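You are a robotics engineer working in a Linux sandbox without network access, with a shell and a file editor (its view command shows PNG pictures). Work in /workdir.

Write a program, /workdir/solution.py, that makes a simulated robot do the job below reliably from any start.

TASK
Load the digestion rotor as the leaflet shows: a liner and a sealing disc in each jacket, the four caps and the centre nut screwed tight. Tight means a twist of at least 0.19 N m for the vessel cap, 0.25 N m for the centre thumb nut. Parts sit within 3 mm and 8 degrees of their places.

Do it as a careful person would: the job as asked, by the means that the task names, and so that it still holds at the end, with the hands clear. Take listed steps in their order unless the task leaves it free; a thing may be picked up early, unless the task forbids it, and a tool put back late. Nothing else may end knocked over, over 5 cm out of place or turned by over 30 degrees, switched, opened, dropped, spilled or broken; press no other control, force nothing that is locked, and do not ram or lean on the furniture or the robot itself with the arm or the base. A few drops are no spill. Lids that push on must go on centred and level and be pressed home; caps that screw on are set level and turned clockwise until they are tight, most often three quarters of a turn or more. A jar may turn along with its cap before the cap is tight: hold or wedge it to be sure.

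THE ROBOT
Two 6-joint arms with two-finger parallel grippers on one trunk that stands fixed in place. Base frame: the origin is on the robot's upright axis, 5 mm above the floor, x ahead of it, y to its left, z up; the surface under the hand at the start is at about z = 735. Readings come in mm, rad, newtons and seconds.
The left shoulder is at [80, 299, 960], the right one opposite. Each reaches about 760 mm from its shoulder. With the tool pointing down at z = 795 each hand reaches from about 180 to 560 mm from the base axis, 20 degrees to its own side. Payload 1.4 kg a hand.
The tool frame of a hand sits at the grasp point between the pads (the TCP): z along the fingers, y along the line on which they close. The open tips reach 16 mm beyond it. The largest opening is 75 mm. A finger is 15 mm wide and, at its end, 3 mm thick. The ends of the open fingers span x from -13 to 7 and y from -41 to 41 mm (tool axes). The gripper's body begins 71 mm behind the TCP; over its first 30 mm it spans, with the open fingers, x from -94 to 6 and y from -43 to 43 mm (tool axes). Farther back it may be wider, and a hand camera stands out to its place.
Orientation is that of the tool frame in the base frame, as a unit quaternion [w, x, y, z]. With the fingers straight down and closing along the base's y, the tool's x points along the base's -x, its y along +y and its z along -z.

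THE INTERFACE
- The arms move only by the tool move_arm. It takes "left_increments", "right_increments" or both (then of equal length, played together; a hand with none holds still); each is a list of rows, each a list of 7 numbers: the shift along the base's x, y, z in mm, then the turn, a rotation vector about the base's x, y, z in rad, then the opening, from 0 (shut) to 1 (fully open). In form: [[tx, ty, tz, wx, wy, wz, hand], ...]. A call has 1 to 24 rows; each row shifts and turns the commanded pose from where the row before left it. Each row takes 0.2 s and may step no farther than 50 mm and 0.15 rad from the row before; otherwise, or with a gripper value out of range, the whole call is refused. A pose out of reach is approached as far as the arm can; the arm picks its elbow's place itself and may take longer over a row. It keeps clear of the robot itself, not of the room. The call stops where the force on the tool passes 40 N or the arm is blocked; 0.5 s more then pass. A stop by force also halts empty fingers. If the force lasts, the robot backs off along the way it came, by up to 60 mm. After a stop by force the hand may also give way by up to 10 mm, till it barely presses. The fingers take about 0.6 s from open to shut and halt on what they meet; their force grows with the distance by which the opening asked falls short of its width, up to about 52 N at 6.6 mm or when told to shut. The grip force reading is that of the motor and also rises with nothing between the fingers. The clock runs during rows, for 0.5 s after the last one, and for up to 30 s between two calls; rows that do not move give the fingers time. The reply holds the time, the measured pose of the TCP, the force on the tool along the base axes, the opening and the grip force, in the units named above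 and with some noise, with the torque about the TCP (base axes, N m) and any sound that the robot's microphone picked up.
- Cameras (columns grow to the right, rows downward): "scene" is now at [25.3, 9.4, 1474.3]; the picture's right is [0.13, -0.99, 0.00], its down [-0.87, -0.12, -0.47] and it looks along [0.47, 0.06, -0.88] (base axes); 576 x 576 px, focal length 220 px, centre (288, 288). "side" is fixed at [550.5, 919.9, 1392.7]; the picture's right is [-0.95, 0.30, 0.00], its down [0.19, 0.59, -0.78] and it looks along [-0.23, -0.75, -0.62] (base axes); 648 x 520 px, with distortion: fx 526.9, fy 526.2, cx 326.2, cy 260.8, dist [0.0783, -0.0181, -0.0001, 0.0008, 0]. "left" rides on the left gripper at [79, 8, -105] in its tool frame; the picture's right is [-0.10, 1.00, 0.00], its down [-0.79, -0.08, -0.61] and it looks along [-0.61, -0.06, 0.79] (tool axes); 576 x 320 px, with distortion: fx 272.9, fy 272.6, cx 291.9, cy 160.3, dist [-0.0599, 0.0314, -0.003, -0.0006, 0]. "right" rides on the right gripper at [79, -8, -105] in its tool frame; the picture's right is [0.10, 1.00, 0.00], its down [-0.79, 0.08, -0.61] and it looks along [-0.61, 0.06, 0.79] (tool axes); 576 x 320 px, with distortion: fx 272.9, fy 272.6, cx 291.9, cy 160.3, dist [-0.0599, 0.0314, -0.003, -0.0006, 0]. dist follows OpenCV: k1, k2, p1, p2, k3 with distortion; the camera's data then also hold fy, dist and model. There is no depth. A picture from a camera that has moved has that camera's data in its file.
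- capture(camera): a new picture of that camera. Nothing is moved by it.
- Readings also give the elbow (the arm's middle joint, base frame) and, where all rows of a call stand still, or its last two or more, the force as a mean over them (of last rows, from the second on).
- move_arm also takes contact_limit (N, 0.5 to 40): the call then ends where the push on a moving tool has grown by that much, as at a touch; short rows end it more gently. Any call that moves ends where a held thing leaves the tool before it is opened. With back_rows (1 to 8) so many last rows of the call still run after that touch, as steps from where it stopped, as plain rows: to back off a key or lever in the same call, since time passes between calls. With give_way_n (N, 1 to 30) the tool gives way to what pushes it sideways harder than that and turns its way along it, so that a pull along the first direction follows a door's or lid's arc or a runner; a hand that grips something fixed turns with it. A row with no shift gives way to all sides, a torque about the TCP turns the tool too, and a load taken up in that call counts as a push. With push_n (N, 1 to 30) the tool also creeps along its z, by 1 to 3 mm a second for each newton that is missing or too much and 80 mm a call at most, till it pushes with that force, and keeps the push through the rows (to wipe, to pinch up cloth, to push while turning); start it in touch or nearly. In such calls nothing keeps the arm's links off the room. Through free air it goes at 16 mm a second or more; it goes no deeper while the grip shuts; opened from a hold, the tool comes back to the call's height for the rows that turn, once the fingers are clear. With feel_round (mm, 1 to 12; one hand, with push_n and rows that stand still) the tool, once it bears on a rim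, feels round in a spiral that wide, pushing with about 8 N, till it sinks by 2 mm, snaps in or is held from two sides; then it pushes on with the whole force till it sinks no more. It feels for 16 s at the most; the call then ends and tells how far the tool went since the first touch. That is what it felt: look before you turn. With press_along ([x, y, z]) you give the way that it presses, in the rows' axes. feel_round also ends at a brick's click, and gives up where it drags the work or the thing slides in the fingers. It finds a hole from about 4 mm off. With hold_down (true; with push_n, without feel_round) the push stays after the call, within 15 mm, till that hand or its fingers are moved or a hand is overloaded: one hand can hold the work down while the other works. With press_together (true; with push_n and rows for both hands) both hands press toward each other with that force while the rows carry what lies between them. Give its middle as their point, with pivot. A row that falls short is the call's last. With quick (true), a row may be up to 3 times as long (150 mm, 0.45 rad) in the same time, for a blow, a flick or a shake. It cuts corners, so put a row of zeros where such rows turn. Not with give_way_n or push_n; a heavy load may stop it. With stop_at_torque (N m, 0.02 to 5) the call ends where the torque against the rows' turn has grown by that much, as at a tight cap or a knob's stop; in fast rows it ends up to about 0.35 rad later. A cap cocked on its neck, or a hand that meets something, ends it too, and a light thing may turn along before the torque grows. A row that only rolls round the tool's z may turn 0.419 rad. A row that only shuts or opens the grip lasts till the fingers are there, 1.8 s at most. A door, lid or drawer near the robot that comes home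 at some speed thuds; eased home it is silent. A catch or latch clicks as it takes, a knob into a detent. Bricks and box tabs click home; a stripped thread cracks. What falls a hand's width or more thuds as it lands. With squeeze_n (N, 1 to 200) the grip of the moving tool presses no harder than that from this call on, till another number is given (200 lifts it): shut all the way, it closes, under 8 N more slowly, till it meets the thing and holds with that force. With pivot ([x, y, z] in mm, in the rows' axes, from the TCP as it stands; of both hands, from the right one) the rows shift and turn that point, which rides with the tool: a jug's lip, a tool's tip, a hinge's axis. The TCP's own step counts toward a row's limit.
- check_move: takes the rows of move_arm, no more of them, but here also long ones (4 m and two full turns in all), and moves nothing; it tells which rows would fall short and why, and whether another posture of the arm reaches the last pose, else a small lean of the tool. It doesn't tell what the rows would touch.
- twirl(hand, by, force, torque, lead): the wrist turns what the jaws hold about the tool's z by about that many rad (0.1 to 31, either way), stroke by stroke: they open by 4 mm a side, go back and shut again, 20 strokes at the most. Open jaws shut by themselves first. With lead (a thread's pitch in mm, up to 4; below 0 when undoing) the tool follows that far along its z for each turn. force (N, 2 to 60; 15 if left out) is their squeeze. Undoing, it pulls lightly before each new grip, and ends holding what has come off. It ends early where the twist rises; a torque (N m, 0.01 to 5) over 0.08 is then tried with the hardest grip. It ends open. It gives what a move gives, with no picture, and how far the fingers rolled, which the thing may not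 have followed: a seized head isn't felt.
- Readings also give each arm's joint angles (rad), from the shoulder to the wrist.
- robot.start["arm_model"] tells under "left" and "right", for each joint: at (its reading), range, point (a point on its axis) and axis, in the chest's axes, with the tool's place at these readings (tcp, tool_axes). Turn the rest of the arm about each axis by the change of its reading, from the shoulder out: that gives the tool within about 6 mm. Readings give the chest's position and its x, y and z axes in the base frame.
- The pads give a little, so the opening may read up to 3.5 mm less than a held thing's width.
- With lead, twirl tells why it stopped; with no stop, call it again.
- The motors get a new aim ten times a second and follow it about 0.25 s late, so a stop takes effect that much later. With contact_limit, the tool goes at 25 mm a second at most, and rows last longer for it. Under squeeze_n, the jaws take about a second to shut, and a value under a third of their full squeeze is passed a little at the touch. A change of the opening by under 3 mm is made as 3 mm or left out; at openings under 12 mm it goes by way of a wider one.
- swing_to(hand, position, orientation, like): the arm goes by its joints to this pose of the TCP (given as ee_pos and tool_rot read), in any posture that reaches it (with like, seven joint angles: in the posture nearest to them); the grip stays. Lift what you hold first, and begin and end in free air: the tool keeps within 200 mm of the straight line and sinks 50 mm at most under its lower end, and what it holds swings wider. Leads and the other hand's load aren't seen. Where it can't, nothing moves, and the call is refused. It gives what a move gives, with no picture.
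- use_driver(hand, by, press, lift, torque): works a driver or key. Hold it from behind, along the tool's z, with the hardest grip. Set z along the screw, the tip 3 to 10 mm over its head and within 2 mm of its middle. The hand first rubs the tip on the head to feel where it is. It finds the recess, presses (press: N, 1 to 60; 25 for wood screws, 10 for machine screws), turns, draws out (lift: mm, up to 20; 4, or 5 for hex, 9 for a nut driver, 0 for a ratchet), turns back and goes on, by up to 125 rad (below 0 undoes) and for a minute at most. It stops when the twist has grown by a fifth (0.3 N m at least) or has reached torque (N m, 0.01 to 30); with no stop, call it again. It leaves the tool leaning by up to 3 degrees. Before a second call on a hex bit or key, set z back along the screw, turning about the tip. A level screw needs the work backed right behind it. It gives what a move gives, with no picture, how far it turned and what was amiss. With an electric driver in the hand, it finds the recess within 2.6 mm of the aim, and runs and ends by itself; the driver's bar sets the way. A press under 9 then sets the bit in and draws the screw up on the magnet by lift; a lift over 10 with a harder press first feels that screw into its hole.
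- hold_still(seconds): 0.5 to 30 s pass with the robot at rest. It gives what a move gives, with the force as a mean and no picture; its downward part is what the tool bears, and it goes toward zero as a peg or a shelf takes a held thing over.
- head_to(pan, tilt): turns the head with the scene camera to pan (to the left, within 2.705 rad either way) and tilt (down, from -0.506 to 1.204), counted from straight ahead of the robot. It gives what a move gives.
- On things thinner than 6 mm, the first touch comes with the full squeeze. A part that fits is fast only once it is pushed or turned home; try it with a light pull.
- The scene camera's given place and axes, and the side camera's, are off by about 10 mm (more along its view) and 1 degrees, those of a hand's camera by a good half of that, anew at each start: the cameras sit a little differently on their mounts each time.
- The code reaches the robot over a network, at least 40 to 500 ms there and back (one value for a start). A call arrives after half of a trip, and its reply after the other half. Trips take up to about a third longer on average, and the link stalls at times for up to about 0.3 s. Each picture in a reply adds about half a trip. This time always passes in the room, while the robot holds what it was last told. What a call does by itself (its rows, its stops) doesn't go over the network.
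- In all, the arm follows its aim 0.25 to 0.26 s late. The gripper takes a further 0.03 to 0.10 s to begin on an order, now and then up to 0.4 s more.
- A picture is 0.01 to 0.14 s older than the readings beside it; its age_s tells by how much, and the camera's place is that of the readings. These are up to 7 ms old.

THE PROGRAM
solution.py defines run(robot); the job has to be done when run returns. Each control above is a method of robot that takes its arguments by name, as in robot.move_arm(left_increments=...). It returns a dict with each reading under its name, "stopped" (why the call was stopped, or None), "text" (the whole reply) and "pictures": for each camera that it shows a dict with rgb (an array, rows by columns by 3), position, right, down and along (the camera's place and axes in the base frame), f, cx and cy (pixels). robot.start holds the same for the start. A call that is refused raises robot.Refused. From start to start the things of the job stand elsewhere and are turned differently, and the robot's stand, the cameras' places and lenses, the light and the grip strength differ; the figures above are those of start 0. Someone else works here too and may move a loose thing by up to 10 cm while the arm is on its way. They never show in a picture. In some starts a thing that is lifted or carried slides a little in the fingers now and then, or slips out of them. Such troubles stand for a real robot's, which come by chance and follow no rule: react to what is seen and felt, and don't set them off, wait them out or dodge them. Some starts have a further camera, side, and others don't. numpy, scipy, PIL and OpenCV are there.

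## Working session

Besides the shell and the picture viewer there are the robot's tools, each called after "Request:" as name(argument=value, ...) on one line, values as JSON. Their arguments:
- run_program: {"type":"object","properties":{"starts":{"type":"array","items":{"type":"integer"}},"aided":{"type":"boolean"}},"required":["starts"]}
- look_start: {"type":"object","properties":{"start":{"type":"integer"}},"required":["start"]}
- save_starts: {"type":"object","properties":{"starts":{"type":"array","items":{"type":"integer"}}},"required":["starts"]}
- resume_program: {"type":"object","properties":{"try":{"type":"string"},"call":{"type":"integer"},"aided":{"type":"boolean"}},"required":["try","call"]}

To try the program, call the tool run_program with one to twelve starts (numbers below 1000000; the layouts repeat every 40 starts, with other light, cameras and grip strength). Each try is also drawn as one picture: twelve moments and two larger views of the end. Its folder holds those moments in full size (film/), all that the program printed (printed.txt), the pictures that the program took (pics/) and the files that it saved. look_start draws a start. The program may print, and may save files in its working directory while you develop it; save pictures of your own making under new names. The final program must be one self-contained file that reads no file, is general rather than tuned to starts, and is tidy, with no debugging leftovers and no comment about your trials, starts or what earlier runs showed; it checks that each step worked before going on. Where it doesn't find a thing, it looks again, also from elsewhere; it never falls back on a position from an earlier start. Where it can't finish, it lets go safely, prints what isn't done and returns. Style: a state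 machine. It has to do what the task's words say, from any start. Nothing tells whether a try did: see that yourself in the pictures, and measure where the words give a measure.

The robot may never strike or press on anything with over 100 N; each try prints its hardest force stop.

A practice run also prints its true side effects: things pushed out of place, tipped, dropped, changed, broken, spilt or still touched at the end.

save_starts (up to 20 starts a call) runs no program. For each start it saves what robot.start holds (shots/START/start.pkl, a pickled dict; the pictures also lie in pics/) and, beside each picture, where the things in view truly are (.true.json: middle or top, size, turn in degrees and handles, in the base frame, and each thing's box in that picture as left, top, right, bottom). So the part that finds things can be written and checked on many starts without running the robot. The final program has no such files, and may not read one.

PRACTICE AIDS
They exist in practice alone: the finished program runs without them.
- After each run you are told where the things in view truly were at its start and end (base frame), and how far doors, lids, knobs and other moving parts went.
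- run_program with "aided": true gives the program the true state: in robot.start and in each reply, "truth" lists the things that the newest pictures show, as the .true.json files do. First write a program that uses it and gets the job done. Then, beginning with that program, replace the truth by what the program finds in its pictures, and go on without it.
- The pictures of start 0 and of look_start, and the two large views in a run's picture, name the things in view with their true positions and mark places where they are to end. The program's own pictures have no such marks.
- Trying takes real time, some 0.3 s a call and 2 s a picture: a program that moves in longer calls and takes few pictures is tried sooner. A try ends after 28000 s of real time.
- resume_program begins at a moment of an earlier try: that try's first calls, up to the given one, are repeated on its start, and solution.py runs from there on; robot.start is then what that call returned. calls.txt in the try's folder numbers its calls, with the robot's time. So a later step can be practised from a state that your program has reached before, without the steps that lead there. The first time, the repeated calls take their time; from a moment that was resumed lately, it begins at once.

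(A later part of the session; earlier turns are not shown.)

```bash
cd /workdir && cat src/60_plan.py src/70_arm.py
```

```text
# ---------------------------------------------------------------- keeping clear

class Clutter:
    """Whatever else stands on the bench, as far as a view from the head shows it."""
    STEP, CORNER, SHAPE = 8.0, np.array([60.0, -960.0, 0.0]), (120, 240, 44)

    def __init__(self, world, view):
        self.bench = world.bench
        smooth = cv2.GaussianBlur(view.rgb, (0, 0), 1.0) + 6
        light, warmth = smooth[..., 1], np.log(smooth[..., 0] / smooth[..., 2])
        known = view.mask_of(world.located(), 10)
        other = ((light < 78) | (light > 172) | (abs(warmth + 0.19) > 0.17)) & (known < 0.5)
        floor = (light > 150) & (warmth < 0.04)
        heights = np.arange(self.SHAPE[2]) * self.STEP
        cells = self.CORNER + self.bench.p + self.STEP * grid(*map(np.arange, self.SHAPE[:2]), [0])
        standing = np.flatnonzero(view.sample(other.astype(np.float32), view.project(cells)) > 0.5)
        pixels = view.project(cells[standing, None] + heights[:, None] * up(1))
        filled = np.where(heights < 100, view.sample(other.astype(np.float32), pixels, 1.0),
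                          view.sample((other & ~floor).astype(np.float32), pixels, 1.0)) > 0.5
        solid = np.zeros((len(cells), len(heights)), bool)
        solid[standing] = (np.cumsum(~filled, 1) <= heights / 60) & filled
        solid = ndimage.binary_opening(solid.reshape(self.SHAPE), np.ones((2, 2, 1)))
        self.field = self.STEP * (ndimage.distance_transform_edt(~solid) - ndimage.distance_transform_edt(solid))

    def distances(self, points):
        cells = np.clip(np.rint((points - self.bench.p - self.CORNER) / self.STEP), 0, np.array(self.SHAPE) - 1)
        return self.field[tuple(cells.astype(int).T)]


class Obstacles:
    """The things as upright columns, with the bench, the robot's chest plate and the clutter."""

    def __init__(self, world, without=(), more=()):
        self.bench_z, self.clutter = world.bench.p[2], world.clutter
        columns = [*BODY_COLUMNS, *more]
        for thing in world.located():
            if thing in without or isinstance(thing.parent, Tool):
                continue
            (p, R), kind = thing.pose(), thing.kind
            if kind in (ROTOR, SHIELD):
                columns += [(*(p + R @ solid.at)[:2], solid.radius, p[2] + solid.top) for solid in kind.solids]
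            else:
                shares = (0.5,) if abs(R[2, 2]) > 0.98 else (0.2, 0.5, 0.8)
                columns += [(*(p + R[:, 2] * kind.height * share)[:2], kind.radius, top_of(thing)[2]) for share in shares]
        self.columns = np.array(columns, float)

    def clearance(self, points):
        """Distance from the nearest of the points to the nearest thing, up to 60 mm."""
        low, high = points.min(0), points.max(0)
        x, y, radius, top = self.columns.T
        near = (np.hypot(x - np.clip(x, low[0], high[0]), y - np.clip(y, low[1], high[1])) < radius + 60) & (top + 60 > low[2])
        if not near.any():
            return 60.0
        points = points[points[:, 2] < top[near].max() + 60]
        beside = np.hypot(points[:, :1] - x[near], points[:, 1:2] - y[near]) - radius[near]
        above = points[:, 2:] - top[near]
        return min(60.0, np.where((beside > 0) & (above > 0), np.hypot(beside, above), np.maximum(beside, above)).min())

    def room(self, points):
        """Distances to the things, the chest plate, the bench and the clutter."""
        return np.array([self.clearance(points), (abs(points) - CHEST_PLATE[1]).max(1).min(),
                         points[:, 2].min() - self.bench_z, self.clutter.distances(points).min() if self.clutter else 60.0])


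def carried_points(part):
    """Points on a held part, in the tool frame."""
    rims = [circle(solid.radius, z, 24 if solid.radius > 40 else 10) for solid in part.kind.solids
            for z in np.linspace(solid.bottom, solid.top, 2 + int((solid.top - solid.bottom) / 15))]
    rims += [circle(radius, 0, 16) for radius in np.arange(12, part.kind.radius - 15, 16)]
    return np.vstack(rims) @ part.R.T + part.p


def between(a, b, shift, turn):
    """Joint angles from a to b, without a, in steps that move the TCP no more than this."""
    poses = [forward(q) for q in np.linspace(a, b, 7)]
    pace = max(max(norm(p1 - p0) / shift, norm(rotv(R1 @ R0.T)) / turn) for (p0, R0), (p1, R1) in zip(poses, poses[1:]))
    count = max(1, math.ceil(max(6 * pace, abs(b - a).max() / (2 * turn))))
    return list(np.linspace(a, b, count + 1)[1:])


def route(tool, goal, shape, obstacles):
    """Corners, in joint angles, of a way to the goal that keeps the hand and its load clear."""
    start, margin = tool.q, np.array([30.0, 30.0, 30.0, 20.0])

    def place(q):
        p, R = tool.pose_at(q)
        return shape @ R.T + p

    def raised(q, height):
        p, R = tool.pose_at(q)
        rise = max(0.0, obstacles.bench_z + height - p[2])
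        straight = tool.solve(p + up(rise), R)
        if joint_margin(straight) > 0.05 and abs(straight - q).max() < 0.8:
            return straight
        return q - np.eye(6)[1] * rise / max(300.0, apart(p, ARM_BASE[tool.side]))

    ends = [(place(q), obstacles.room(place(q))) for q in (start, goal)]

    def shortfall(corners, enough):
        worst = 0.0
        for a, b in zip([start] + corners, corners):
            for q in between(a, b, 14, 0.12):
                points = place(q)
                needed = np.min([margin] + [room - 3 + 0.15 * norm(points[0] - end[0]) for end, room in ends], 0)
                worst = max(worst, ((needed - obstacles.room(points)) * [1, 1, 1, 0.4]).max())
                if worst >= enough:
                    return worst
        return worst

    ways = [[goal]] + [[raised(start, height), raised(goal, height), goal] for height in range(110, 400, 35)]
    chance = np.random.default_rng(0)
    for height in np.tile([180, 240, 300], 8):
        a, b = raised(start, height), raised(goal, height)
        detour = (a + b) / 2 + [0, -0.2, 0.2, 0, 0, 0] + chance.normal(0, 0.2, 6)
        ways.append([a, np.clip(detour, JOINT_LOW + 0.1, JOINT_HIGH - 0.1), b, goal])
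    best, least = None, math.inf
    for corners in ways:
        lacking = shortfall(corners, least)
        if lacking < least:
            best, least = corners, lacking
        if least < 3:
            break
    return best


# ---------------------------------------------------------------- choosing grasps

YAW_STEP = PI / 24
YAWS = np.arange(48) * YAW_STEP
TILTS = np.r_[-0.6, -0.4, -0.2, np.arange(12) * 0.1]
HOVER = 42.0
DRAG_GAP, DRAG_COST = 3.0, 25.0
SIGHT_LINE = np.linspace([79, 0, -105], [12, 0, 5], 10)

# The hand, tilt and yaw to take a part by, and its seat or else a spot on the bench.
# laying: the tool's yaw and tilt at that spot, if the part cannot be stood upright there.
# dragging: the tool's pose from the part's top, if the part is not lifted but drawn there.
Plan = namedtuple('Plan', 'cost part side tilt yaw seat spot laying dragging', defaults=(None,) * 8)
NO_PLAN = Plan(math.inf)


def cheapest(plans):
    return min(plans, key=lambda plan: plan.cost, default=NO_PLAN)


def pick_gap(kind):
    return kind.width + 20


def release_gap(kind):
    return kind.width + 10


def low_view(kind):
    """The cost of each tilt at which the hand's camera hardly sees the held part's foot and its seat."""
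    return lack(0.5 if kind.height > 50 else 0.65, TILTS[:, None], 0.12)


def grip_place(part):
    """The point of a part that is to come between the fingertips."""
    (p, R), kind = part.pose(), part.kind
    return p + R[:, 2] * (kind.grip if R[2, 2] > -0.7 else max(kind.body.bottom + 2, kind.height / 2))


def lack(value, wanted, scale):
    return (np.maximum(0, wanted - value) / scale) ** 2


def posture_cost(tool, p, R, shape, obstacles, rise):
    """How awkward it is to come straight down by the rise to this pose; infinite if it cannot be done."""
    q = tool.solve(p, R)
    if joint_margin(q) < 0.03:
        return math.inf
    margin = min(joint_margin(q), joint_margin(tool.solve(p + up(rise), R)))
    if margin < 0.03:
        return math.inf
    points = shape @ R.T + p
    things, plate, bench, clutter = obstacles.room(points)
    least = min(things, points[shape[:, 2] < -30, 2].min() - obstacles.bench_z)
    if least < 2.5 or plate < -4 or bench < -1:
        return math.inf
    blind = (obstacles.room(SIGHT_LINE @ R.T + p)[:2] < 6) @ [2, 12]
    return lack(least, 16, 5) + lack(plate, 16, 5) + min(12, lack(clutter, 16, 8)) + blind + \
        lack(margin, 0.25, 0.12) + lack(q[2], 1.0, 0.35) + 0.5 * q[4] ** 4 + 0.15 * q[5] ** 2 + 10 * tool.trouble_at(q)


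def posture_costs(world, point, gap, obstacles, rise, tilts=TILTS, yaws=YAWS):
    """The cost of having a point between the fingertips, by hand, tilt and yaw."""
    costs, shape = np.full((2, len(tilts), len(yaws)), math.inf), hand_points(gap)
    for s, t, y in np.ndindex(costs.shape):
        offset = point - ARM_BASE[SIDES[s]]
        if norm(offset[:2]) < 560 + 290 * abs(tilts[t]) and abs(wrap(yaws[y] - bearing(offset))) < 2.6:
            R = tool_axes(yaws[y], tilts[t])
            costs[s, t, y] = posture_cost(world.tools[SIDES[s]], point - R @ GRIP_POINT, R, shape, obstacles, rise)
    return costs


def best_pair(taking, putting, turn=None):
    """Cheapest hand, tilt and yaw to take a part by; turn is what it must be turned by, up to sixths of a turn."""
    if turn is None:
        later = putting.min(2, keepdims=True)
    else:
        first, sixth = math.floor(turn / YAW_STEP), len(YAWS) // 6
        putting = np.maximum(putting, np.roll(putting, -1, 2))
        later = np.min([np.roll(putting, -first - sixth * k, 2) for k in range(6)], 0)
    total = taking + later + 4 * (TILTS[:, None] - 0.4) ** 2
    s, t, y = np.unravel_index(total.argmin(), total.shape)
    return total.min(), SIDES[s], TILTS[t], YAWS[y]


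def free_spots(world, part, count):
    """A few places of the bench, well apart and best first, where the part may be set down."""
    spots = grid(np.arange(250, 620, 15), np.arange(-480, 481, 15), [world.bench.p[2]])
    spots = spots[world.from_edge(spots) > 55 + part.kind.radius]
    x, y, radius, _ = Obstacles(world, [part]).columns.T
    space = np.minimum((np.hypot(spots[:, :1] - x, spots[:, 1:2] - y) - radius).min(1), world.clutter.distances(spots))
    space = space - part.kind.radius
    remote = np.hypot(spots[:, 0] - 350, spots[:, 1]) + 4 * np.maximum(0, 310 - spots[:, 0])
    merit = np.where(space > 25, np.minimum(space, 70) - 0.1 * remote, -math.inf)
    chosen = []
    while len(chosen) < count and merit.max() > -math.inf:
        chosen.append(spots[merit.argmax()])
        merit[norm(spots - chosen[-1]) < 90] = -math.inf
    return chosen


def bench_costs(world, part, point, tilts=TILTS, yaws=YAWS):
    return posture_costs(world, point, pick_gap(part.kind), Obstacles(world, [part]), HOVER, tilts, yaws)


def plan_relay(world, part, taking, putting):
    """How to set a part down where it can be taken again for one of its seats."""
    plans = []
    for spot in free_spots(world, part, 5):
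        relay = bench_costs(world, part, spot + up(part.kind.grip))
        cost, side, tilt, yaw = best_pair(taking, relay)
        onward = min(best_pair(relay, put)[0] for put in putting)
        plans.append(Plan(cost + onward + 4, part, side, tilt, yaw, spot=spot))
    return cheapest(plans)


def plan_righting(world, part, handicap):
    """How to set a fallen part down a quarter turn nearer to upright, or else so that this can be done next."""
    kind, axis, quarter = part.kind, part.pose()[1][:, 2], 16
    tilts, yaws, lying = np.arange(-11, 14) * PI / 2 / quarter, YAWS[::2], axis[2] > -0.7
    first_yaws = bearing(axis) + np.array([0, PI]) if lying else yaws
    taking = bench_costs(world, part, grip_place(part), tilts, first_yaws) + handicap
    plans = []
    for spot in free_spots(world, part, 5):
        flat = bench_costs(world, part, spot + up(kind.radius), tilts, yaws)
        standing = bench_costs(world, part, spot + up(kind.grip), tilts, yaws).min(2)
        standing = np.pad(standing, ((0, 0), (quarter, quarter)), constant_values=math.inf)
        raised = standing[:, 2 * quarter:], standing[:, :-2 * quarter]
        onward = [(flat + costs[..., None]).min((0, 1)) for costs in raised]
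        onward = [np.minimum(onward[way], np.roll(onward[1 - way], len(yaws) // 2)) for way in (0, 1)]
        for s, t, y in np.argwhere(taking < math.inf):
            plan = Plan(taking[s, t, y], part, SIDES[s], tilts[t], first_yaws[y], None, spot)
            if lying:
                plans.append(plan._replace(cost=plan.cost + raised[y][s, t]))
            for end, way in [(t, y)] if lying else [(t + quarter, 0), (t - quarter, 1)]:
                if 0 <= end < len(tilts):
                    costs = flat[s, end] + onward[way]
                    plans.append(plan._replace(cost=plan.cost + costs.min() + 4, laying=(yaws[costs.argmin()], tilts[end])))
    return cheapest(plans)


def top_of(part):
    axis, kind = part.pose()[1][:, 2], part.kind
    return part.centre() + up(abs(axis[2]) * kind.height / 2 + norm(axis[:2]) * kind.radius)


def plan_dragging(world, part):
    """How to draw a part that the fingers cannot get round to a better spot, with the shut fingertips on its top."""
    obstacles, shape, top = Obstacles(world, [part]), hand_points(DRAG_GAP), top_of(part)
    fingers, best = shape[shape[:, 2] > -30], NO_PLAN

    def awkwardness(spot, side):
        track = np.linspace(top, spot, 4)[1:] * [1, 1, 0] + world.bench.p
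        space = min(*obstacles.room(track)[[0, 1, 3]], world.from_edge(track)[-1]) - part.kind.radius
        return apart(spot, ARM_BASE[side] + [300, 0, 0]) + lack(space, 25, 3)

    for side, tool in world.tools.items():
        spots = sorted(((awkwardness(spot, side), spot) for spot in top + circle(60, 0, 16)), key=lambda pair: pair[0])[:3]
        for skew, tilt, roll in grid((-0.5, -0.2, 0, 0.2, 0.5), np.arange(-14, 28) * 0.05, np.arange(-12, 13) * 0.16):
            R = tool_axes(bearing(top - ARM_BASE[side]) + skew, tilt) @ rz(roll)
            heights = fingers @ R[2]
            tip = fingers[heights < heights.min() + 2].mean(0)
            if tip[2] < 10 or posture_cost(tool, top - R @ tip, R, shape, obstacles, 25) >= best.cost:
                continue
            for effort, spot in spots:
                for share in (0.5, 0.25, 0):    # a part drawn by its far side does not tip over
                    offset = unit(top - spot) * share * part.kind.solids[-1].radius - R @ tip
                    first, last = (posture_cost(tool, point + offset, R, shape, obstacles, 25) for point in (top, spot))
                    cost = first + 0.3 * last + abs(tilt) + 30 * (0.5 - share) + 0.1 * (effort - spots[0][0])
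                    if cost < best.cost:
                        best = Plan(cost, part, side, tilt, tool_yaw(R), spot=spot, dragging=(offset, R))
    return best._replace(cost=best.cost + DRAG_COST)


def longest_run(flags):
    """First index and length of the longest run of true flags round a circle."""
    best, length = (0, 0), 0
    for index, flag in enumerate(np.tile(flags, 2)):
        length = length + 1 if flag else 0
        if length > best[1]:
            best = (index - length + 1, length)
    return best


def best_stroke(costs, side):
    """The hand, the tilt and the range of yaws with which to turn something about the vertical."""
    choices = []
    for limit in (7, 15, 40):
        for s, t in np.ndindex(costs.shape[:2]):
            first, count = longest_run(costs[s, t] < limit)
            if count > 2:
                cost = 60 / (count - 1) + 0.4 * np.roll(costs[s, t], -first)[:count].mean() + 0.5 * (SIDES[s] != side) + limit
                choices.append((cost, SIDES[s], TILTS[t], first * YAW_STEP, (first + count - 1) * YAW_STEP))
    if not choices:
        raise Stopped('there is no room to turn the hand')
    return min(choices)[1:]


def viewing_angles(world, sides, target, skew):
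    """A hand and its joint angles to look at a point, past the fingertips, from a safe distance."""
    obstacles, sight, shape = Obstacles(world), np.array([-0.36, 0.0, 0.93]), hand_points(FULL_GAP)
    choices = grid(range(len(sides)), np.arange(-4, 5) * 0.4, np.arange(-5, 4) * 0.2 + 0.1, (270, 320, 380))
    costs = abs(choices - [0, skew, 0.3, 270]) @ [0.7, 1, 1.5, 0.006]
    for index, turn, tilt, distance in choices[np.argsort(costs)]:
        side = sides[int(index)]
        R = tool_axes(bearing(target - ARM_BASE[side]) + turn, tilt)
        p = target - R @ (distance * sight + world.cameras[side].p)
        q, line = world.tools[side].solve(p, R), target - np.linspace(110, distance, 8)[:, None] * (R @ sight)
        if joint_margin(q) > 0.08 and world.tools[side].trouble_at(q) < 0.2 and \
                (obstacles.room(shape @ R.T + p) > [45, 45, 120, 30]).all() and (obstacles.room(line)[:2] > [0, 35]).all():
            return side, q
    return None, None


# ---------------------------------------------------------------- moving

class Stopped(Exception):
    """A move ended early."""


def friction(q):
    """How far each joint comes to rest behind its aim."""
    return ([3.5, 5.5, 4.7, 5.8, 4.6, 3.3] + abs(gravity_load(q)) * [0, .85, .6, .3, .5, 0]) * 1e-3


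class Arm:
    """Moves one arm along joint angles, aiming ahead of each joint by what its friction holds back."""
    BIAS_DOUBT = np.diag(np.square([2, 2, 2, .012, .012, .012]))

    def __init__(self, robot, world, side, arms):
        self.robot, self.world, self.side, self.arms, self.tool = robot, world, side, arms, world.tools[side]
        self.given_mount = world.cameras[side].mean()
        self.rest = np.array([0.9 if side == 'left' else -0.9, -0.1, 1.6, 1.3, 0.0, 0.0])
        self.gap = FULL_GAP
        self.restart(robot.start)

    def restart(self, reply):
        """At the start and after any stop, the robot aims both arms at about where they are."""
        self.aim = self.command = read_angles(self.side, reply)
        self.sent = forward(self.command)
        self.bias, self.bias_doubt = np.r_[up(2), 0, 0, 0], self.BIAS_DOUBT    # a shift and turn added to each pose sent

    def held(self):
        return next((part for part in self.world.parts if part.parent is self.tool), None)

    def empty(self):
        return self.tool.gap < 15

    def read(self, q):
        self.tool.move(q, np.tanh((self.command - q) / 0.002))

    def send(self, commands, gap=None, **options):
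        """Aim the motors at joint angles, a row each or more where a step is long; then move the fingers."""
        pace, commands = 3 if options.get('quick') else 1, list(np.clip(commands, JOINT_LOW, JOINT_HIGH))
        steps = [(q, self.gap) for a, b in zip([self.command] + commands, commands)
                 for q in between(a, b, 40 * pace, 0.125 * pace)]
        steps += [] if gap is None else [(commands[-1], gap)]
        for first in range(0, len(steps), 24):
            rows = []
            for self.command, self.gap in steps[first:first + 24]:
                (p0, R0), (p, R) = self.sent, forward(self.command)
                self.sent = p, R = p + self.bias[:3], R @ rotm(self.bias[3:])
                rows.append([round(float(value), 6) for value in (*(p - p0), *rotv(R @ R0.T), self.gap / FULL_GAP)])
            reply = self.robot.move_arm(**{self.side + '_increments': rows}, **options)
            stopped = reply['stopped'] or 'out of reach' in reply['text'] and 'a row fell short'
            for arm in self.arms.values() if stopped else []:
                arm.restart(reply)
            self.tool.gap = reply[self.side + '_finger_gap']
            self.read(read_angles(self.side, reply))
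            twisted = reply[self.side + '_wrist_torque'][2] > options.get('stop_at_torque', math.inf) + 0.08
            slipped = self.gap == 0 and self.empty()
            if stopped or twisted or slipped:
                self.aim = self.tool.q
                self.tool.barred += [] if options or slipped else [commands[-1]]
                raise Stopped(stopped or ('the twist is high' if twisted else 'there is nothing between the fingers'))

    def follow(self, path, free=True, **options):
        """Go through the joint angles. In free air, learn from where the tool comes to rest."""
        path = np.array(path)
        self.aim = path[-1]
        path = np.where(abs(path - self.tool.q).max(0) < 0.002, self.tool.q, path)
        commands, heading, last = [], np.zeros(6), self.tool.q
        for q in path:
            moved = abs(q - last) > 0.0015
            heading, last = np.where(moved, np.sign(q - last), heading), np.where(moved, q, last)
            commands.append(q + friction(q) * heading)
        speed = abs(np.diff([self.tool.q, *path], axis=0)[-2:]).max()
        self.send(commands, **options)
        if free:
            self.learn_bias(math.hypot(0.0025, 0.06 * speed))

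    def learn_bias(self, scatter):
        """Each joint comes to rest within about the scatter; what is left over is the bias."""
        (p, R), (at, axes), joints = forward(self.aim), forward(self.tool.q), jacobian(self.tool.q)
        if norm(p - at) > 25:
            raise Stopped('the arm is held back')
        joints[3:] = axes.T @ joints[3:]
        gain = self.bias_doubt @ np.linalg.inv(self.bias_doubt + scatter ** 2 * joints @ joints.T + 0.1 * self.BIAS_DOUBT)
        limit = np.array([4, 4, 4, .012, .012, .012])
        self.bias = np.clip(self.bias + np.clip(gain @ np.r_[p - at, rotv(axes.T @ R)], -limit, limit), -3 * limit, 3 * limit)
        self.bias_doubt = self.bias_doubt - gain @ self.bias_doubt + 0.02 * self.BIAS_DOUBT

    def travel(self, goal):
        """Go to joint angles through free air."""
        held = self.held()
        shape = hand_points(max(self.gap, self.tool.gap))[::2]
        shape = np.vstack([shape, carried_points(held)]) if held else shape
        path = [self.tool.q]
        for corner in route(self.tool, goal, shape, Obstacles(self.world)):
            path += between(path[-1], corner, 34, 0.11)
        self.follow(path[1:-1] + [(path[-2] + 3 * goal) / 4, goal])

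    def reach(self, p, R):
        goal = self.tool.solve(p, R)
        if joint_margin(goal) <= 0:
            raise Stopped('the pose is out of reach')
        self.travel(goal)

    def glide(self, *legs, free=True):
        """Go along straight lines; each leg is a place, its axes and the length of a row."""
        path, (p0, R0) = [], self.tool.pose_at(self.aim)
        for p, R, step in legs:
            turn = rotv(R @ R0.T)
            count = max(1, math.ceil(max(norm(p - p0), 150 * norm(turn)) / step))
            path += [self.tool.solve(p0 + (p - p0) * k / count, rotm(turn * k / count) @ R0) for k in range(1, count + 1)]
            p0, R0 = p, R
        path = [q for q in path if joint_margin(q) > 0]
        if path:
            self.follow(self.allow_for_play(path), free)

    def allow_for_play(self, path):
        """The readings at which the joints, coming from where they are, are truly on the path."""
        slack = self.tool.errors[2]
        ahead = np.array(path) - self.tool.q - slack * self.tool.play
        return path - slack * np.where(abs(ahead) > 0.002, np.sign(ahead), self.tool.play)

    def rise(self, height, step=12.0):
        p, R = self.tool.pose()
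        self.aim = self.tool.q + self.tool.errors[2] * self.tool.play
        self.glide((p + up(min(height, 10)), R, 5), (p + up(height), R, step))

    def off_by(self, p, R, point):
        """How far a point of the tool frame is from where this pose would put it; height counts for less."""
        at, axes = self.tool.pose()
        return norm((at + axes @ point - p - R @ point) * [1, 1, 0.7])

    def settle(self, p, R, point, tolerance):
        for allowed in tolerance * np.array([1, 1, 1.4, 1.8]):
            if self.off_by(p, R, point) > allowed:
                self.glide((p, R, 5))

    def grip(self, gap):
        """Move the fingers, with the motors aimed where the joints are."""
        self.send([self.tool.q], gap)

    def park(self):
        if abs(self.tool.q - self.rest).max() > 0.1:
            self.travel(self.rest)

    def look(self):
        picture = self.robot.capture(camera=self.side)['pictures'][self.side]
        eye, axes = picture_pose(picture)
        R = axes @ self.given_mount[1].T
        q = inverse(eye - R @ self.given_mount[0] - ARM_BASE[self.side], R)
        if q is not None and abs(q - self.tool.q).max() < 0.05:
            self.read(q)
        return self.world.observe(self.side, picture)
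```

```bash
cd /workdir && cat src/50_world.py
```

```text
# ---------------------------------------------------------------- finding and tracking things

def read_angles(side, reply):
    """Joint readings, sharpened with the finer reading of the TCP's place."""
    joints, sign = reply[side + '_joint angles'], 1 if side == 'left' else -1
    q = np.array([-sign * joints[0], joints[1], joints[3], joints[4], sign * (joints[5] - PI / 2), sign * joints[6]])
    shifts = jacobian(q)[:3]
    error = reply[side + '_ee_pos'] - ARM_BASE[side] - forward(q)[0]
    return q + shifts.T @ np.linalg.solve(shifts @ shifts.T + EYE * 170.0 ** 2, error)


def workspace(step):
    """Points of the bench, in its frame, on which a part may stand."""
    spots = grid(np.arange(110, 860, step), np.arange(-860, 900, step), [0])
    return spots[np.hypot(spots[:, 0] - ARM_BASE['left'][0], abs(spots[:, 1]) - ARM_BASE['left'][1]) < 810]


def window(middle, reach, step):
    steps = np.arange(-(reach // step), reach // step + 1) * step
    return middle + grid(steps, steps, [0])


def resting_pose(kind, axis):
    """How a part rests with its axis about so: its foot as seen from the spot under its middle, and its axes."""
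    if abs(axis[2]) > 0.7:
        return (np.zeros(3), EYE) if axis[2] > 0 else (up(kind.height), rx(PI))
    R = rz(bearing(axis))
    return R @ [-kind.height / 2, 0, (kind.radius + kind.body.radius) / 2], R @ ry(PI / 2)


Fit = namedtuple('Fit', 'support count means cov')


class World:
    """Where everything is, as far as the pictures have shown."""
    SOCKET_RIMS = np.vstack([np.vstack([circle(20.6, 32, 6), circle(23.8, 32, 6) @ rz(PI / 6)]) + socket
                             for socket in SOCKETS])

    def __init__(self, start):
        self.belief = belief = Belief()
        self.bench = Frame(belief, None, up(738), EYE, [0, 0, 10, 0, 0, 0])
        self.head = Frame(belief, None, np.zeros(3), EYE, np.zeros(6))
        self.tools = {side: Tool(belief, side, read_angles(side, start)) for side in SIDES}
        self.cameras = {'scene': Frame(belief, self.head, np.zeros(3), EYE, [10, 10, 16, .02, .02, .02])}
        for side, tool in self.tools.items():
            (p, R), (eye, axes) = forward(tool.q), picture_pose(start['pictures'][side])
            self.cameras[side] = Frame(belief, tool, (eye - ARM_BASE[side] - p) @ R, R.T @ axes, [7, 6, 8, .012, .012, .012])
        self.rotor = Thing(belief, ROTOR)
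        self.parts = []
        self.mounts_known = set()
        self.clutter = None
        self.bench_edges = None
        self.spots = workspace(2.7)     # where a part may be
        self.dismissed = []             # kinds and places of finds that a closer look did not bear out

    def located(self):
        return [thing for thing in [self.rotor] + self.parts if thing.parent]

    def loose(self, kind):
        return [part for part in self.parts if part.parent is self.bench and part.kind is kind]

    def missing(self):
        """The kinds of which not all parts are located."""
        return [kind for kind in (SHIELD, JACKET, CAP, DISC, LINER, NUT)
                if sum(part.kind is kind for part in self.located()) < kind.count]

    def spare(self, kind):
        """A part of this kind that is not located."""
        for part in self.parts:
            if part.kind is kind and not part.parent:
                return part
        self.parts.append(Thing(self.belief, kind))
        return self.parts[-1]

    def view(self, name, picture):
        if name == 'scene':
            self.head.p, self.head.R = picture_pose(picture)
        return View(picture, self.cameras[name], list(self.tools.values()), self.bench.p[2])

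    def observe(self, name, picture):
        """Confirm and sharpen the places of the things in a picture, and forget those that are gone."""
        view, rotor, tool = self.view(name, picture), self.rotor, self.tools.get(name)
        if tool and tool.gap > 30 and all(part.parent is not tool for part in self.parts):
            self.fit_fingers(view)
        if rotor.parent is None or self.in_view(view, rotor) and self.confirm(view, rotor) is False:
            self.find_rotor(view)
        if tool and rotor.seen_in is view and not rotor.flats_known and all(part.parent is not rotor for part in self.parts):
            self.find_socket_flats(view)
        for part in sorted(self.parts, key=lambda part: norm(part.centre() - view.eye)):
            if part.parent in (self.bench, rotor, view.camera.parent) and self.in_view(view, part):
                there = self.confirm(view, part)
                if part.parent is self.bench and (there is False and self.gone(view, part) or self.doubled(part)):
                    part.parent = None
        return view

    def find_bench(self, view):
        """Find the bench top's four edges. Where the robot hides it, it may go on a little."""
        xs, ys, middle = np.arange(60, 1100, 4), np.arange(-960, 961, 4), self.rotor.p if self.rotor.parent else [520, 0, 0]
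        cells = grid(xs, ys, [0]).reshape(len(xs), len(ys), 3)
        pixels = view.project(cells + self.bench.p)
        colours = view.sample(cv2.GaussianBlur(view.rgb, (0, 0), 1.2), pixels) + 6
        light, blueness = np.log(colours[..., 1]), np.log(colours[..., 2] / colours[..., 0])
        visible = ndimage.binary_erosion(view.sample(view.hidden, pixels, 1.0) < 0.5, iterations=4)
        plain = (abs(light - 4.75) < 0.35) & (abs(blueness - 0.2) < 0.1) & (ndimage.morphological_gradient(light, 5) < 0.13)
        plain = ndimage.binary_opening(plain, iterations=3)[visible]

        def plain_shares(angle):
            """The share of plain bench top in each strip, for strips across and along a direction."""
            strips = np.clip(np.rint((cells[visible] - middle) @ rz(angle) / 4).astype(int) + 250, 0, 500).T
            bands = abs(strips[1] - 250) < 110, abs(strips[0] - 265) < 60
            return np.array([(np.bincount(strip[band], plain[band], 501) + 2) / (np.bincount(strip[band], None, 501) + 4)
                             for strip, band in zip(strips, bands)])

        angle = max(np.arange(-25, 26) * PI / 180, key=lambda angle: np.square(np.diff(plain_shares(angle))).sum())
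        bare = plain_shares(angle) < [[0.2], [0.07]]
        bare[0, 210:291], bare[1, 125:376], bare[:, [0, -1]] = False, False, True
        self.bench_edges = middle, rz(angle), -4 * bare[:, 250::-1].argmax(1) - 6, 4 * bare[:, 250:].argmax(1) + 6
        hidden = view.sample(view.hidden, view.project(self.spots + self.bench.p), 1.0) > 0.5
        self.spots = self.spots[self.from_edge(self.spots) > np.where(hidden, -100, -10)]

    def from_edge(self, points):
        middle, axes, low, high = self.bench_edges
        local = ((points - middle) @ axes)[:, :2]
        return np.minimum(local - low, high - local).min(1)

    def plainly_shown(self, view, points):
        """Whether the view would show a part at each of these points."""
        pixels = view.project(points[:, None] + circle(15, 0, 6))
        return (view.sample(view.mask_of(self.located(), 1), pixels, 1.0) < 0.5).all(1) & self.near_enough(view, points)

    def near_enough(self, view, points):
        return (view.mm_per_pixel(points) < 1.7) | (view.camera.parent is self.head)

    def in_view(self, view, thing):
        offset = thing.centre() - view.eye
        return (view.camera.parent is self.head or norm(offset) < 480) and offset @ view.axes[:, 2] > 0.45 * norm(offset)

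    def showing(self, view, part):
        """How much of a part's colour the view shows at its place, and how much of that place is visible."""
        body, (p, R) = part.kind.body, part.pose()
        points = np.vstack([circle(0.7 * body.radius, z, 8) for z in np.linspace(body.bottom, body.top, 5)]) @ R.T + p
        nearer = [thing for thing in self.located()
                  if thing is not part and norm(thing.centre() - view.eye) < norm(part.centre() - view.eye)]
        return view.shows(body.colour, points, view.mask_of(nearer, 2))

    def gone(self, view, part):
        filled, visible = self.showing(view, part)
        return visible > 0.5 and filled < 0.2

    def dismissals(self, kind, place):
        return sum(other is kind and apart(spot, place) < 25 for other, spot in self.dismissed)

    def doubled(self, part):
        return any(other is not part and other.kind is part.kind and norm(other.centre() - part.centre()) < part.kind.radius
                   for other in self.located())

    def doubt(self, view, thing):
        """Uncertainty in mm of a thing's place across the line of sight."""
        relative, centre = thing.motions() - view.camera.motions(), thing.centre()
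        shift = relative[:3] + np.cross(relative[3:].T, centre).T
        across = np.cross(shift.T, unit(centre - view.eye)).T
        return math.sqrt(np.trace(across @ self.belief.cov @ across.T))

    def fit(self, view, frame, shift=None, reaches=(6, 4, 2.5, 2)):
        """Fit a thing or the fingers to a view, beginning with a shift. Leaves the belief as it was."""
        belief = self.belief
        prior, change, cov, outline = belief.means(), np.zeros(len(belief.cov)), belief.cov, None
        if shift is not None:
            middle, (p, R) = up((frame.kind.body.bottom + frame.kind.body.top) / 2), frame.pose()
            mark = Outline(view, frame, np.array([middle, middle]), None, None, None)
            mark.found, mark.normals, mark.trust = view.project(p + R @ middle + shift), np.eye(2), np.ones(2)
            for _ in range(2):
                change, _ = mark.correct(prior, change, math.inf)
        for count, reach in enumerate(reaches):
            if count % 2 == 0:
                outline = Outline.of_fingers(view, frame) if isinstance(frame, Tool) else \
                    Outline.of_thing(view, frame, self.located())
            if len(outline.points) < 16:
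                break
            outline.search(reach)
            for tolerance in (reach, 0.55 * reach):
                change, cov = outline.correct(prior, change, tolerance)
        fitted = Fit(outline.support() if len(outline.points) >= 16 else 0.0, len(outline.points), belief.means(), cov)
        self.adopt(view, prior, belief.cov)
        return fitted

    def adopt(self, view, means, cov):
        self.belief.cov = cov
        self.belief.set_means(means, np.zeros(len(cov)))
        view.eye, view.axes = view.camera.pose()

    def accept(self, view, thing, fitted):
        self.adopt(view, fitted.means, fitted.cov)
        thing.support, thing.seen_in = fitted.support, view
        close = view.camera.parent is not self.head and fitted.count > 30
        if thing.upright():
            thing.certain |= fitted.support > (0.68 if close else 0.9)
        else:
            thing.certain |= close and fitted.support > 0.75 and self.showing(view, thing)[1] > 0.9

    def fit_fingers(self, view):
        """Learn how the camera sits on its hand from where it shows the fingers."""
        camera, tool = view.camera, view.camera.parent
        if tool.side not in self.mounts_known:
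            outline = Outline.of_fingers(view, tool)
            placed, _, normals = Outline.trace(view, tool, outline.points, outline.tangents)
            dark = ramp(view.rgb.max(2), 105, 65)
            for step, margin in ((2.5, 7), (0.7, 3)):
                shifts = step * grid(*[np.arange(-8, 9)] * 3)
                pixels = view.project(placed - (shifts @ tool.pose()[1].T)[:, None])
                inward = margin * normals * outline.darker[:, None]
                scores = (view.sample(dark, pixels + inward) - view.sample(dark, pixels - inward)).mean(1)
                camera.p = camera.p + shifts[np.argmax(scores - (norm(shifts) / 200) ** 2)]
                view.eye, view.axes = camera.pose()
        fitted = self.fit(view, tool, reaches=(3, 2) if tool.side in self.mounts_known else (8, 6, 4, 3, 2))
        if fitted.support > 0.6:
            self.adopt(view, fitted.means, fitted.cov)
            self.mounts_known.add(tool.side)
        view.mask_robot()

    def rotor_scores(self, view, spots, yaws):
        """How much it looks as if the rotor, with what it carries, stood on each spot at each yaw."""
        spots = (spots + self.bench.p)[:, None]
        plate, visible = view.shows(WHITE, spots + circle(82, 16, 24), view.hidden)
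        plate = plate - view.shows(WHITE, spots + circle(100, 10, 24), view.hidden)[0]
        marks = [(NAVY, self.SOCKET_RIMS)]
        for kind in (JACKET, CAP):
            cores = [part.p + circle(10, z, 4) for part in self.parts if part.parent is self.rotor and part.kind is kind
                     for z in (0.4 * kind.height, 0.8 * kind.height)]
            marks += [(kind.body.colour, np.vstack(cores))] if cores else []
        scores = [plate + np.mean([view.shows(colour, spots + points @ rz(yaw).T, view.hidden)[0]
                                   for colour, points in marks], 0) for yaw in yaws]
        return np.array(scores).T / 2 * ramp(visible, 0.1, 0.4)[:, None]

    def best_rotor_pose(self, view, spots, yaws):
        scores = self.rotor_scores(view, spots, yaws)
        spot, yaw = np.unravel_index(scores.argmax(), scores.shape)
        return scores.max(), spots[spot], yaws[yaw]

    def rough_shift(self, view, thing, outline):
        """Where a thing seems to be if its place is too unsure for its edges to be found at once."""
        doubt, scale = self.doubt(view, thing), view.mm_per_pixel(thing.centre())
        if thing.parent is not self.bench or doubt < 1.5 * scale:
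            return None
        step = max(1.5 * scale, doubt / 7)
        shifts = window(np.zeros(3), min(3.5 * doubt + 4, 80), step)
        if thing is self.rotor and doubt > 5:
            scores = self.rotor_scores(view, thing.p + shifts, [bearing(thing.R[:, 0])])[:, 0]
        else:
            scores = outline.scan(shifts, step / scale)
        return shifts[np.argmax(scores - 0.01 * (norm(shifts) / doubt) ** 2)]

    def confirm(self, view, thing):
        """Look for a thing at or near its place. True if it is there, False if not, None if the place is hidden."""
        outline = Outline.of_thing(view, thing, self.located())
        if len(outline.points) < 20:
            return None
        if thing.parent is view.camera.parent:
            drift, pivot = np.array([.5, .06, .5, .003, .012, .003]), GRIP_POINT
        else:
            drift, pivot = np.array([.3, .3, 0, 0, 0, .004]) * (thing.parent is self.bench), None
        cov, fits = self.belief.cov, []
        for scale in (1, 20):
            self.belief.cov = cov.copy()
            thing.loosen(scale * drift, pivot)
            fits.append(self.fit(view, thing, self.rough_shift(view, thing, outline),
                                 (6, 4, 2.5, 2) if scale == 1 else (12, 9, 6, 4, 2.5, 2)))
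            if fits[0].support > 0.75 or not drift.any():
                break
        self.belief.cov = cov
        best = fits[-1] if fits[-1].support > max(0.6, fits[0].support + 0.12) else fits[0]
        if best.support > 0.5:
            self.accept(view, thing, best)
        return best.support > 0.5

    def try_poses(self, view, thing, parent, poses, sigma, needed, pivot=None):
        """Fit a thing from several poses, the likeliest first, and keep the best if it has the needed support."""
        belief = self.belief
        former, means, cov, fits = thing.parent, belief.means(), belief.cov, []
        for p, R in poses:
            belief.cov = cov.copy()
            thing.put(parent, p, R, sigma, pivot)
            fits.append(self.fit(view, thing, reaches=(9, 6, 4, 3, 2.5, 2)[2 * (view.camera.parent is self.head):]))
        merits = np.array([fitted.support * min(1, fitted.count / 22) for fitted in fits])
        best = np.argmax(merits - 0.008 * np.arange(len(fits)))
        if merits[best] < needed:
            thing.parent = former
            self.adopt(view, means, cov)
            return False
        self.accept(view, thing, fits[best])
        return True

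    def find_rotor(self, view):
        rotor = self.rotor
        yaw = bearing(rotor.R[:, 0]) if rotor.parent else 0.0
        spots = window(rotor.p, 150, 7) if rotor.parent else workspace(8)
        spots = spots[np.argsort(-self.rotor_scores(view, spots, [yaw])[:, 0])[:40]]
        _, spot, yaw = self.best_rotor_pose(view, spots, yaw + np.arange(-18, 18) * PI / 36)
        score, spot, yaw = self.best_rotor_pose(view, window(spot, 8, 2), yaw + np.arange(-3, 4) * PI / 120)
        if rotor.parent:
            turned = wrap(yaw - bearing(rotor.R[:, 0]), PI / 2)
            nearest = bearing(rotor.R[:, 0]) + turned
            trials = [([nearest], 0.58), ([nearest - PI / 2 * np.sign(turned)], 0.75)]
        else:
            trials = [([yaw, yaw + PI / 2], 0.5)]
        for yaws, needed in trials if score > 0.25 else []:
            if self.try_poses(view, rotor, self.bench, [(spot, rz(yaw)) for yaw in yaws], [30, 30, 0, 0, 0, .2], needed):
                break

    def find_socket_flats(self, view):
        """The sockets' places repeat with each quarter turn of the rotor, their flats do not."""
        rotor, scores = self.rotor, []
        for _ in range(2):
            rotor.R = rotor.R @ rz(PI / 2)
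            outline = Outline.of_thing(view, rotor, self.located())
            rims = (outline.colours == NAVY).any(1)
            outline.search(3)
            scores.append(np.sum((outline.trust * np.exp(-0.5 * (outline.misses() / 0.7) ** 2))[rims]) / (rims.sum() + 30))
        if scores[0] > scores[1]:
            rotor.R = rotor.R @ rz(PI / 2)
        rotor.flats_known = abs(scores[0] - scores[1]) > 0.12

    def find_missing(self, view):
        for tumbled in (False, True) if view else ():
            for kind in self.missing():
                while kind in self.missing() and self.find_part(view, kind, tumbled):
                    pass

    def find_part(self, view, kind, tumbled):
        """Search the view for one more part of a kind."""
        from_head, mask = view.camera.parent is self.head, view.mask_of(self.located(), 1)
        middles = self.spots + self.bench.p + up(15 if tumbled else (kind.body.bottom + kind.body.top) / 2)
        near = self.near_enough(view, middles)
        probes = middles[near, None] + circle(0.5 * kind.body.radius, 0, 3)
        spots = self.spots[near][view.shows(kind.body.colour, probes, mask)[0] > 0.3]
        taken = [(other.centre(), other.kind.radius + kind.radius - 8) for other in self.located() if other.parent is self.bench]
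        taken += [(place, 20) for _, place in self.dismissed if self.dismissals(kind, place) >= (1 if from_head else 3)]
        for place, radius in taken:
            spots = spots[norm(spots[:, :2] - place[:2]) > radius]
        axes = [up(1), up(-1), *circle(1, 0, 24)] if tumbled and kind is not SHIELD else [up(1)]
        spots, poses = spots[::len(spots) // 6000 + 1], [resting_pose(kind, axis) for axis in axes]
        scores = np.array([view.match(kind, self.bench.p + spots + foot, R[:, 2], mask) for foot, R in poses]).T
        for _ in range(8):
            if not scores.size or scores.max() < 0.25:
                break
            here = np.flatnonzero(norm(spots - spots[scores.max(1).argmax()]) < kind.radius + 15)
            local = scores[here]
            ranked = [0] + [k for k in np.argsort(-local.max(0))[:5] if k and local[:, k].max() > local.max() - 0.15]
            guesses = [(spots[here[local[:, k].argmax()]] + poses[k][0], poses[k][1]) for k in ranked]
            part = self.spare(kind)
            part.flats_known = part.certain = False
            needed = 0.68 + 0.3 * max(0.0, 0.6 - local.max())
            if self.try_poses(view, part, self.bench, guesses, [20, 20, .2, .003, .003, .3], needed) and not self.doubled(part):
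                return True
            scores[here], part.parent = 0, None
        return False

    def find_ends(self, view, part):
        """Turn a loose part end for end if a close view bears out more of its outline so. True if it is turned."""
        belief, fits = self.belief, []
        cov = belief.cov
        for _ in range(2):
            part.p, part.R, belief.cov = part.p + part.R[:, 2] * part.kind.height, part.R @ rx(PI), cov.copy()
            part.loosen([3, 3, 0, 0, 0, .05], part.centre() - self.bench.p)
            fits.append(self.fit(view, part))
        belief.cov = cov
        turned, kept = (fitted.count * (fitted.support - 0.5) for fitted in fits)
        if turned > kept + 2:
            self.accept(view, part, fits[0])
        return turned > kept + 2

    def find_held(self, view, part):
        """Find a part in the fingers, where it may have slid or swung. False if it is not seen where it should be."""
        if part.seen_in is view or len(Outline.of_thing(view, part, self.located()).points) < 22:
            return True
        down = -part.parent.pose()[1][2]
        poses = [(GRIP_POINT + ry(angle) @ (part.p - GRIP_POINT) + slide * down, ry(angle) @ part.R)
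                 for angle in sorted(np.arange(-4, 5) * 0.2, key=abs) for slide in (0, 8)]
        return self.try_poses(view, part, part.parent, poses, [6, .4, 6, .02, .15, .02], 0.6, GRIP_POINT)

    def find_seated(self, view, part, base, foot, R):
        """Find a part in its seat or caught above it."""
        heights = np.arange(0, part.kind.entry - part.kind.seat + 8, 5)
        return self.try_poses(view, part, base, [(foot + up(height), R) for height in heights], [.7, .7, 4, .06, .06, .05], 0.55)

    def find_flats(self, view, jacket):
        """Find how a jacket's six-sided foot is turned about its axis, if the view shows its lower edge."""
        R, scores, angles = jacket.R, [], np.arange(30) * PI / 90
        for angle in angles:
            jacket.R = R @ rz(angle)
            outline = Outline.of_thing(view, jacket, self.located())
            if np.sum(outline.points[:, 2] < 1) < 8:
                break
            outline.search(2)
            scores.append(np.mean((outline.trust * np.exp(-0.5 * (outline.misses() / 0.7) ** 2))[outline.points[:, 2] < 19]))
        jacket.R = R
        if len(scores) == len(angles) and max(scores) > 0.3:
            jacket.R = R @ rz(angles[np.argmax(ndimage.gaussian_filter1d(scores, 1.5, mode='wrap'))])
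            jacket.flats_known = True
```

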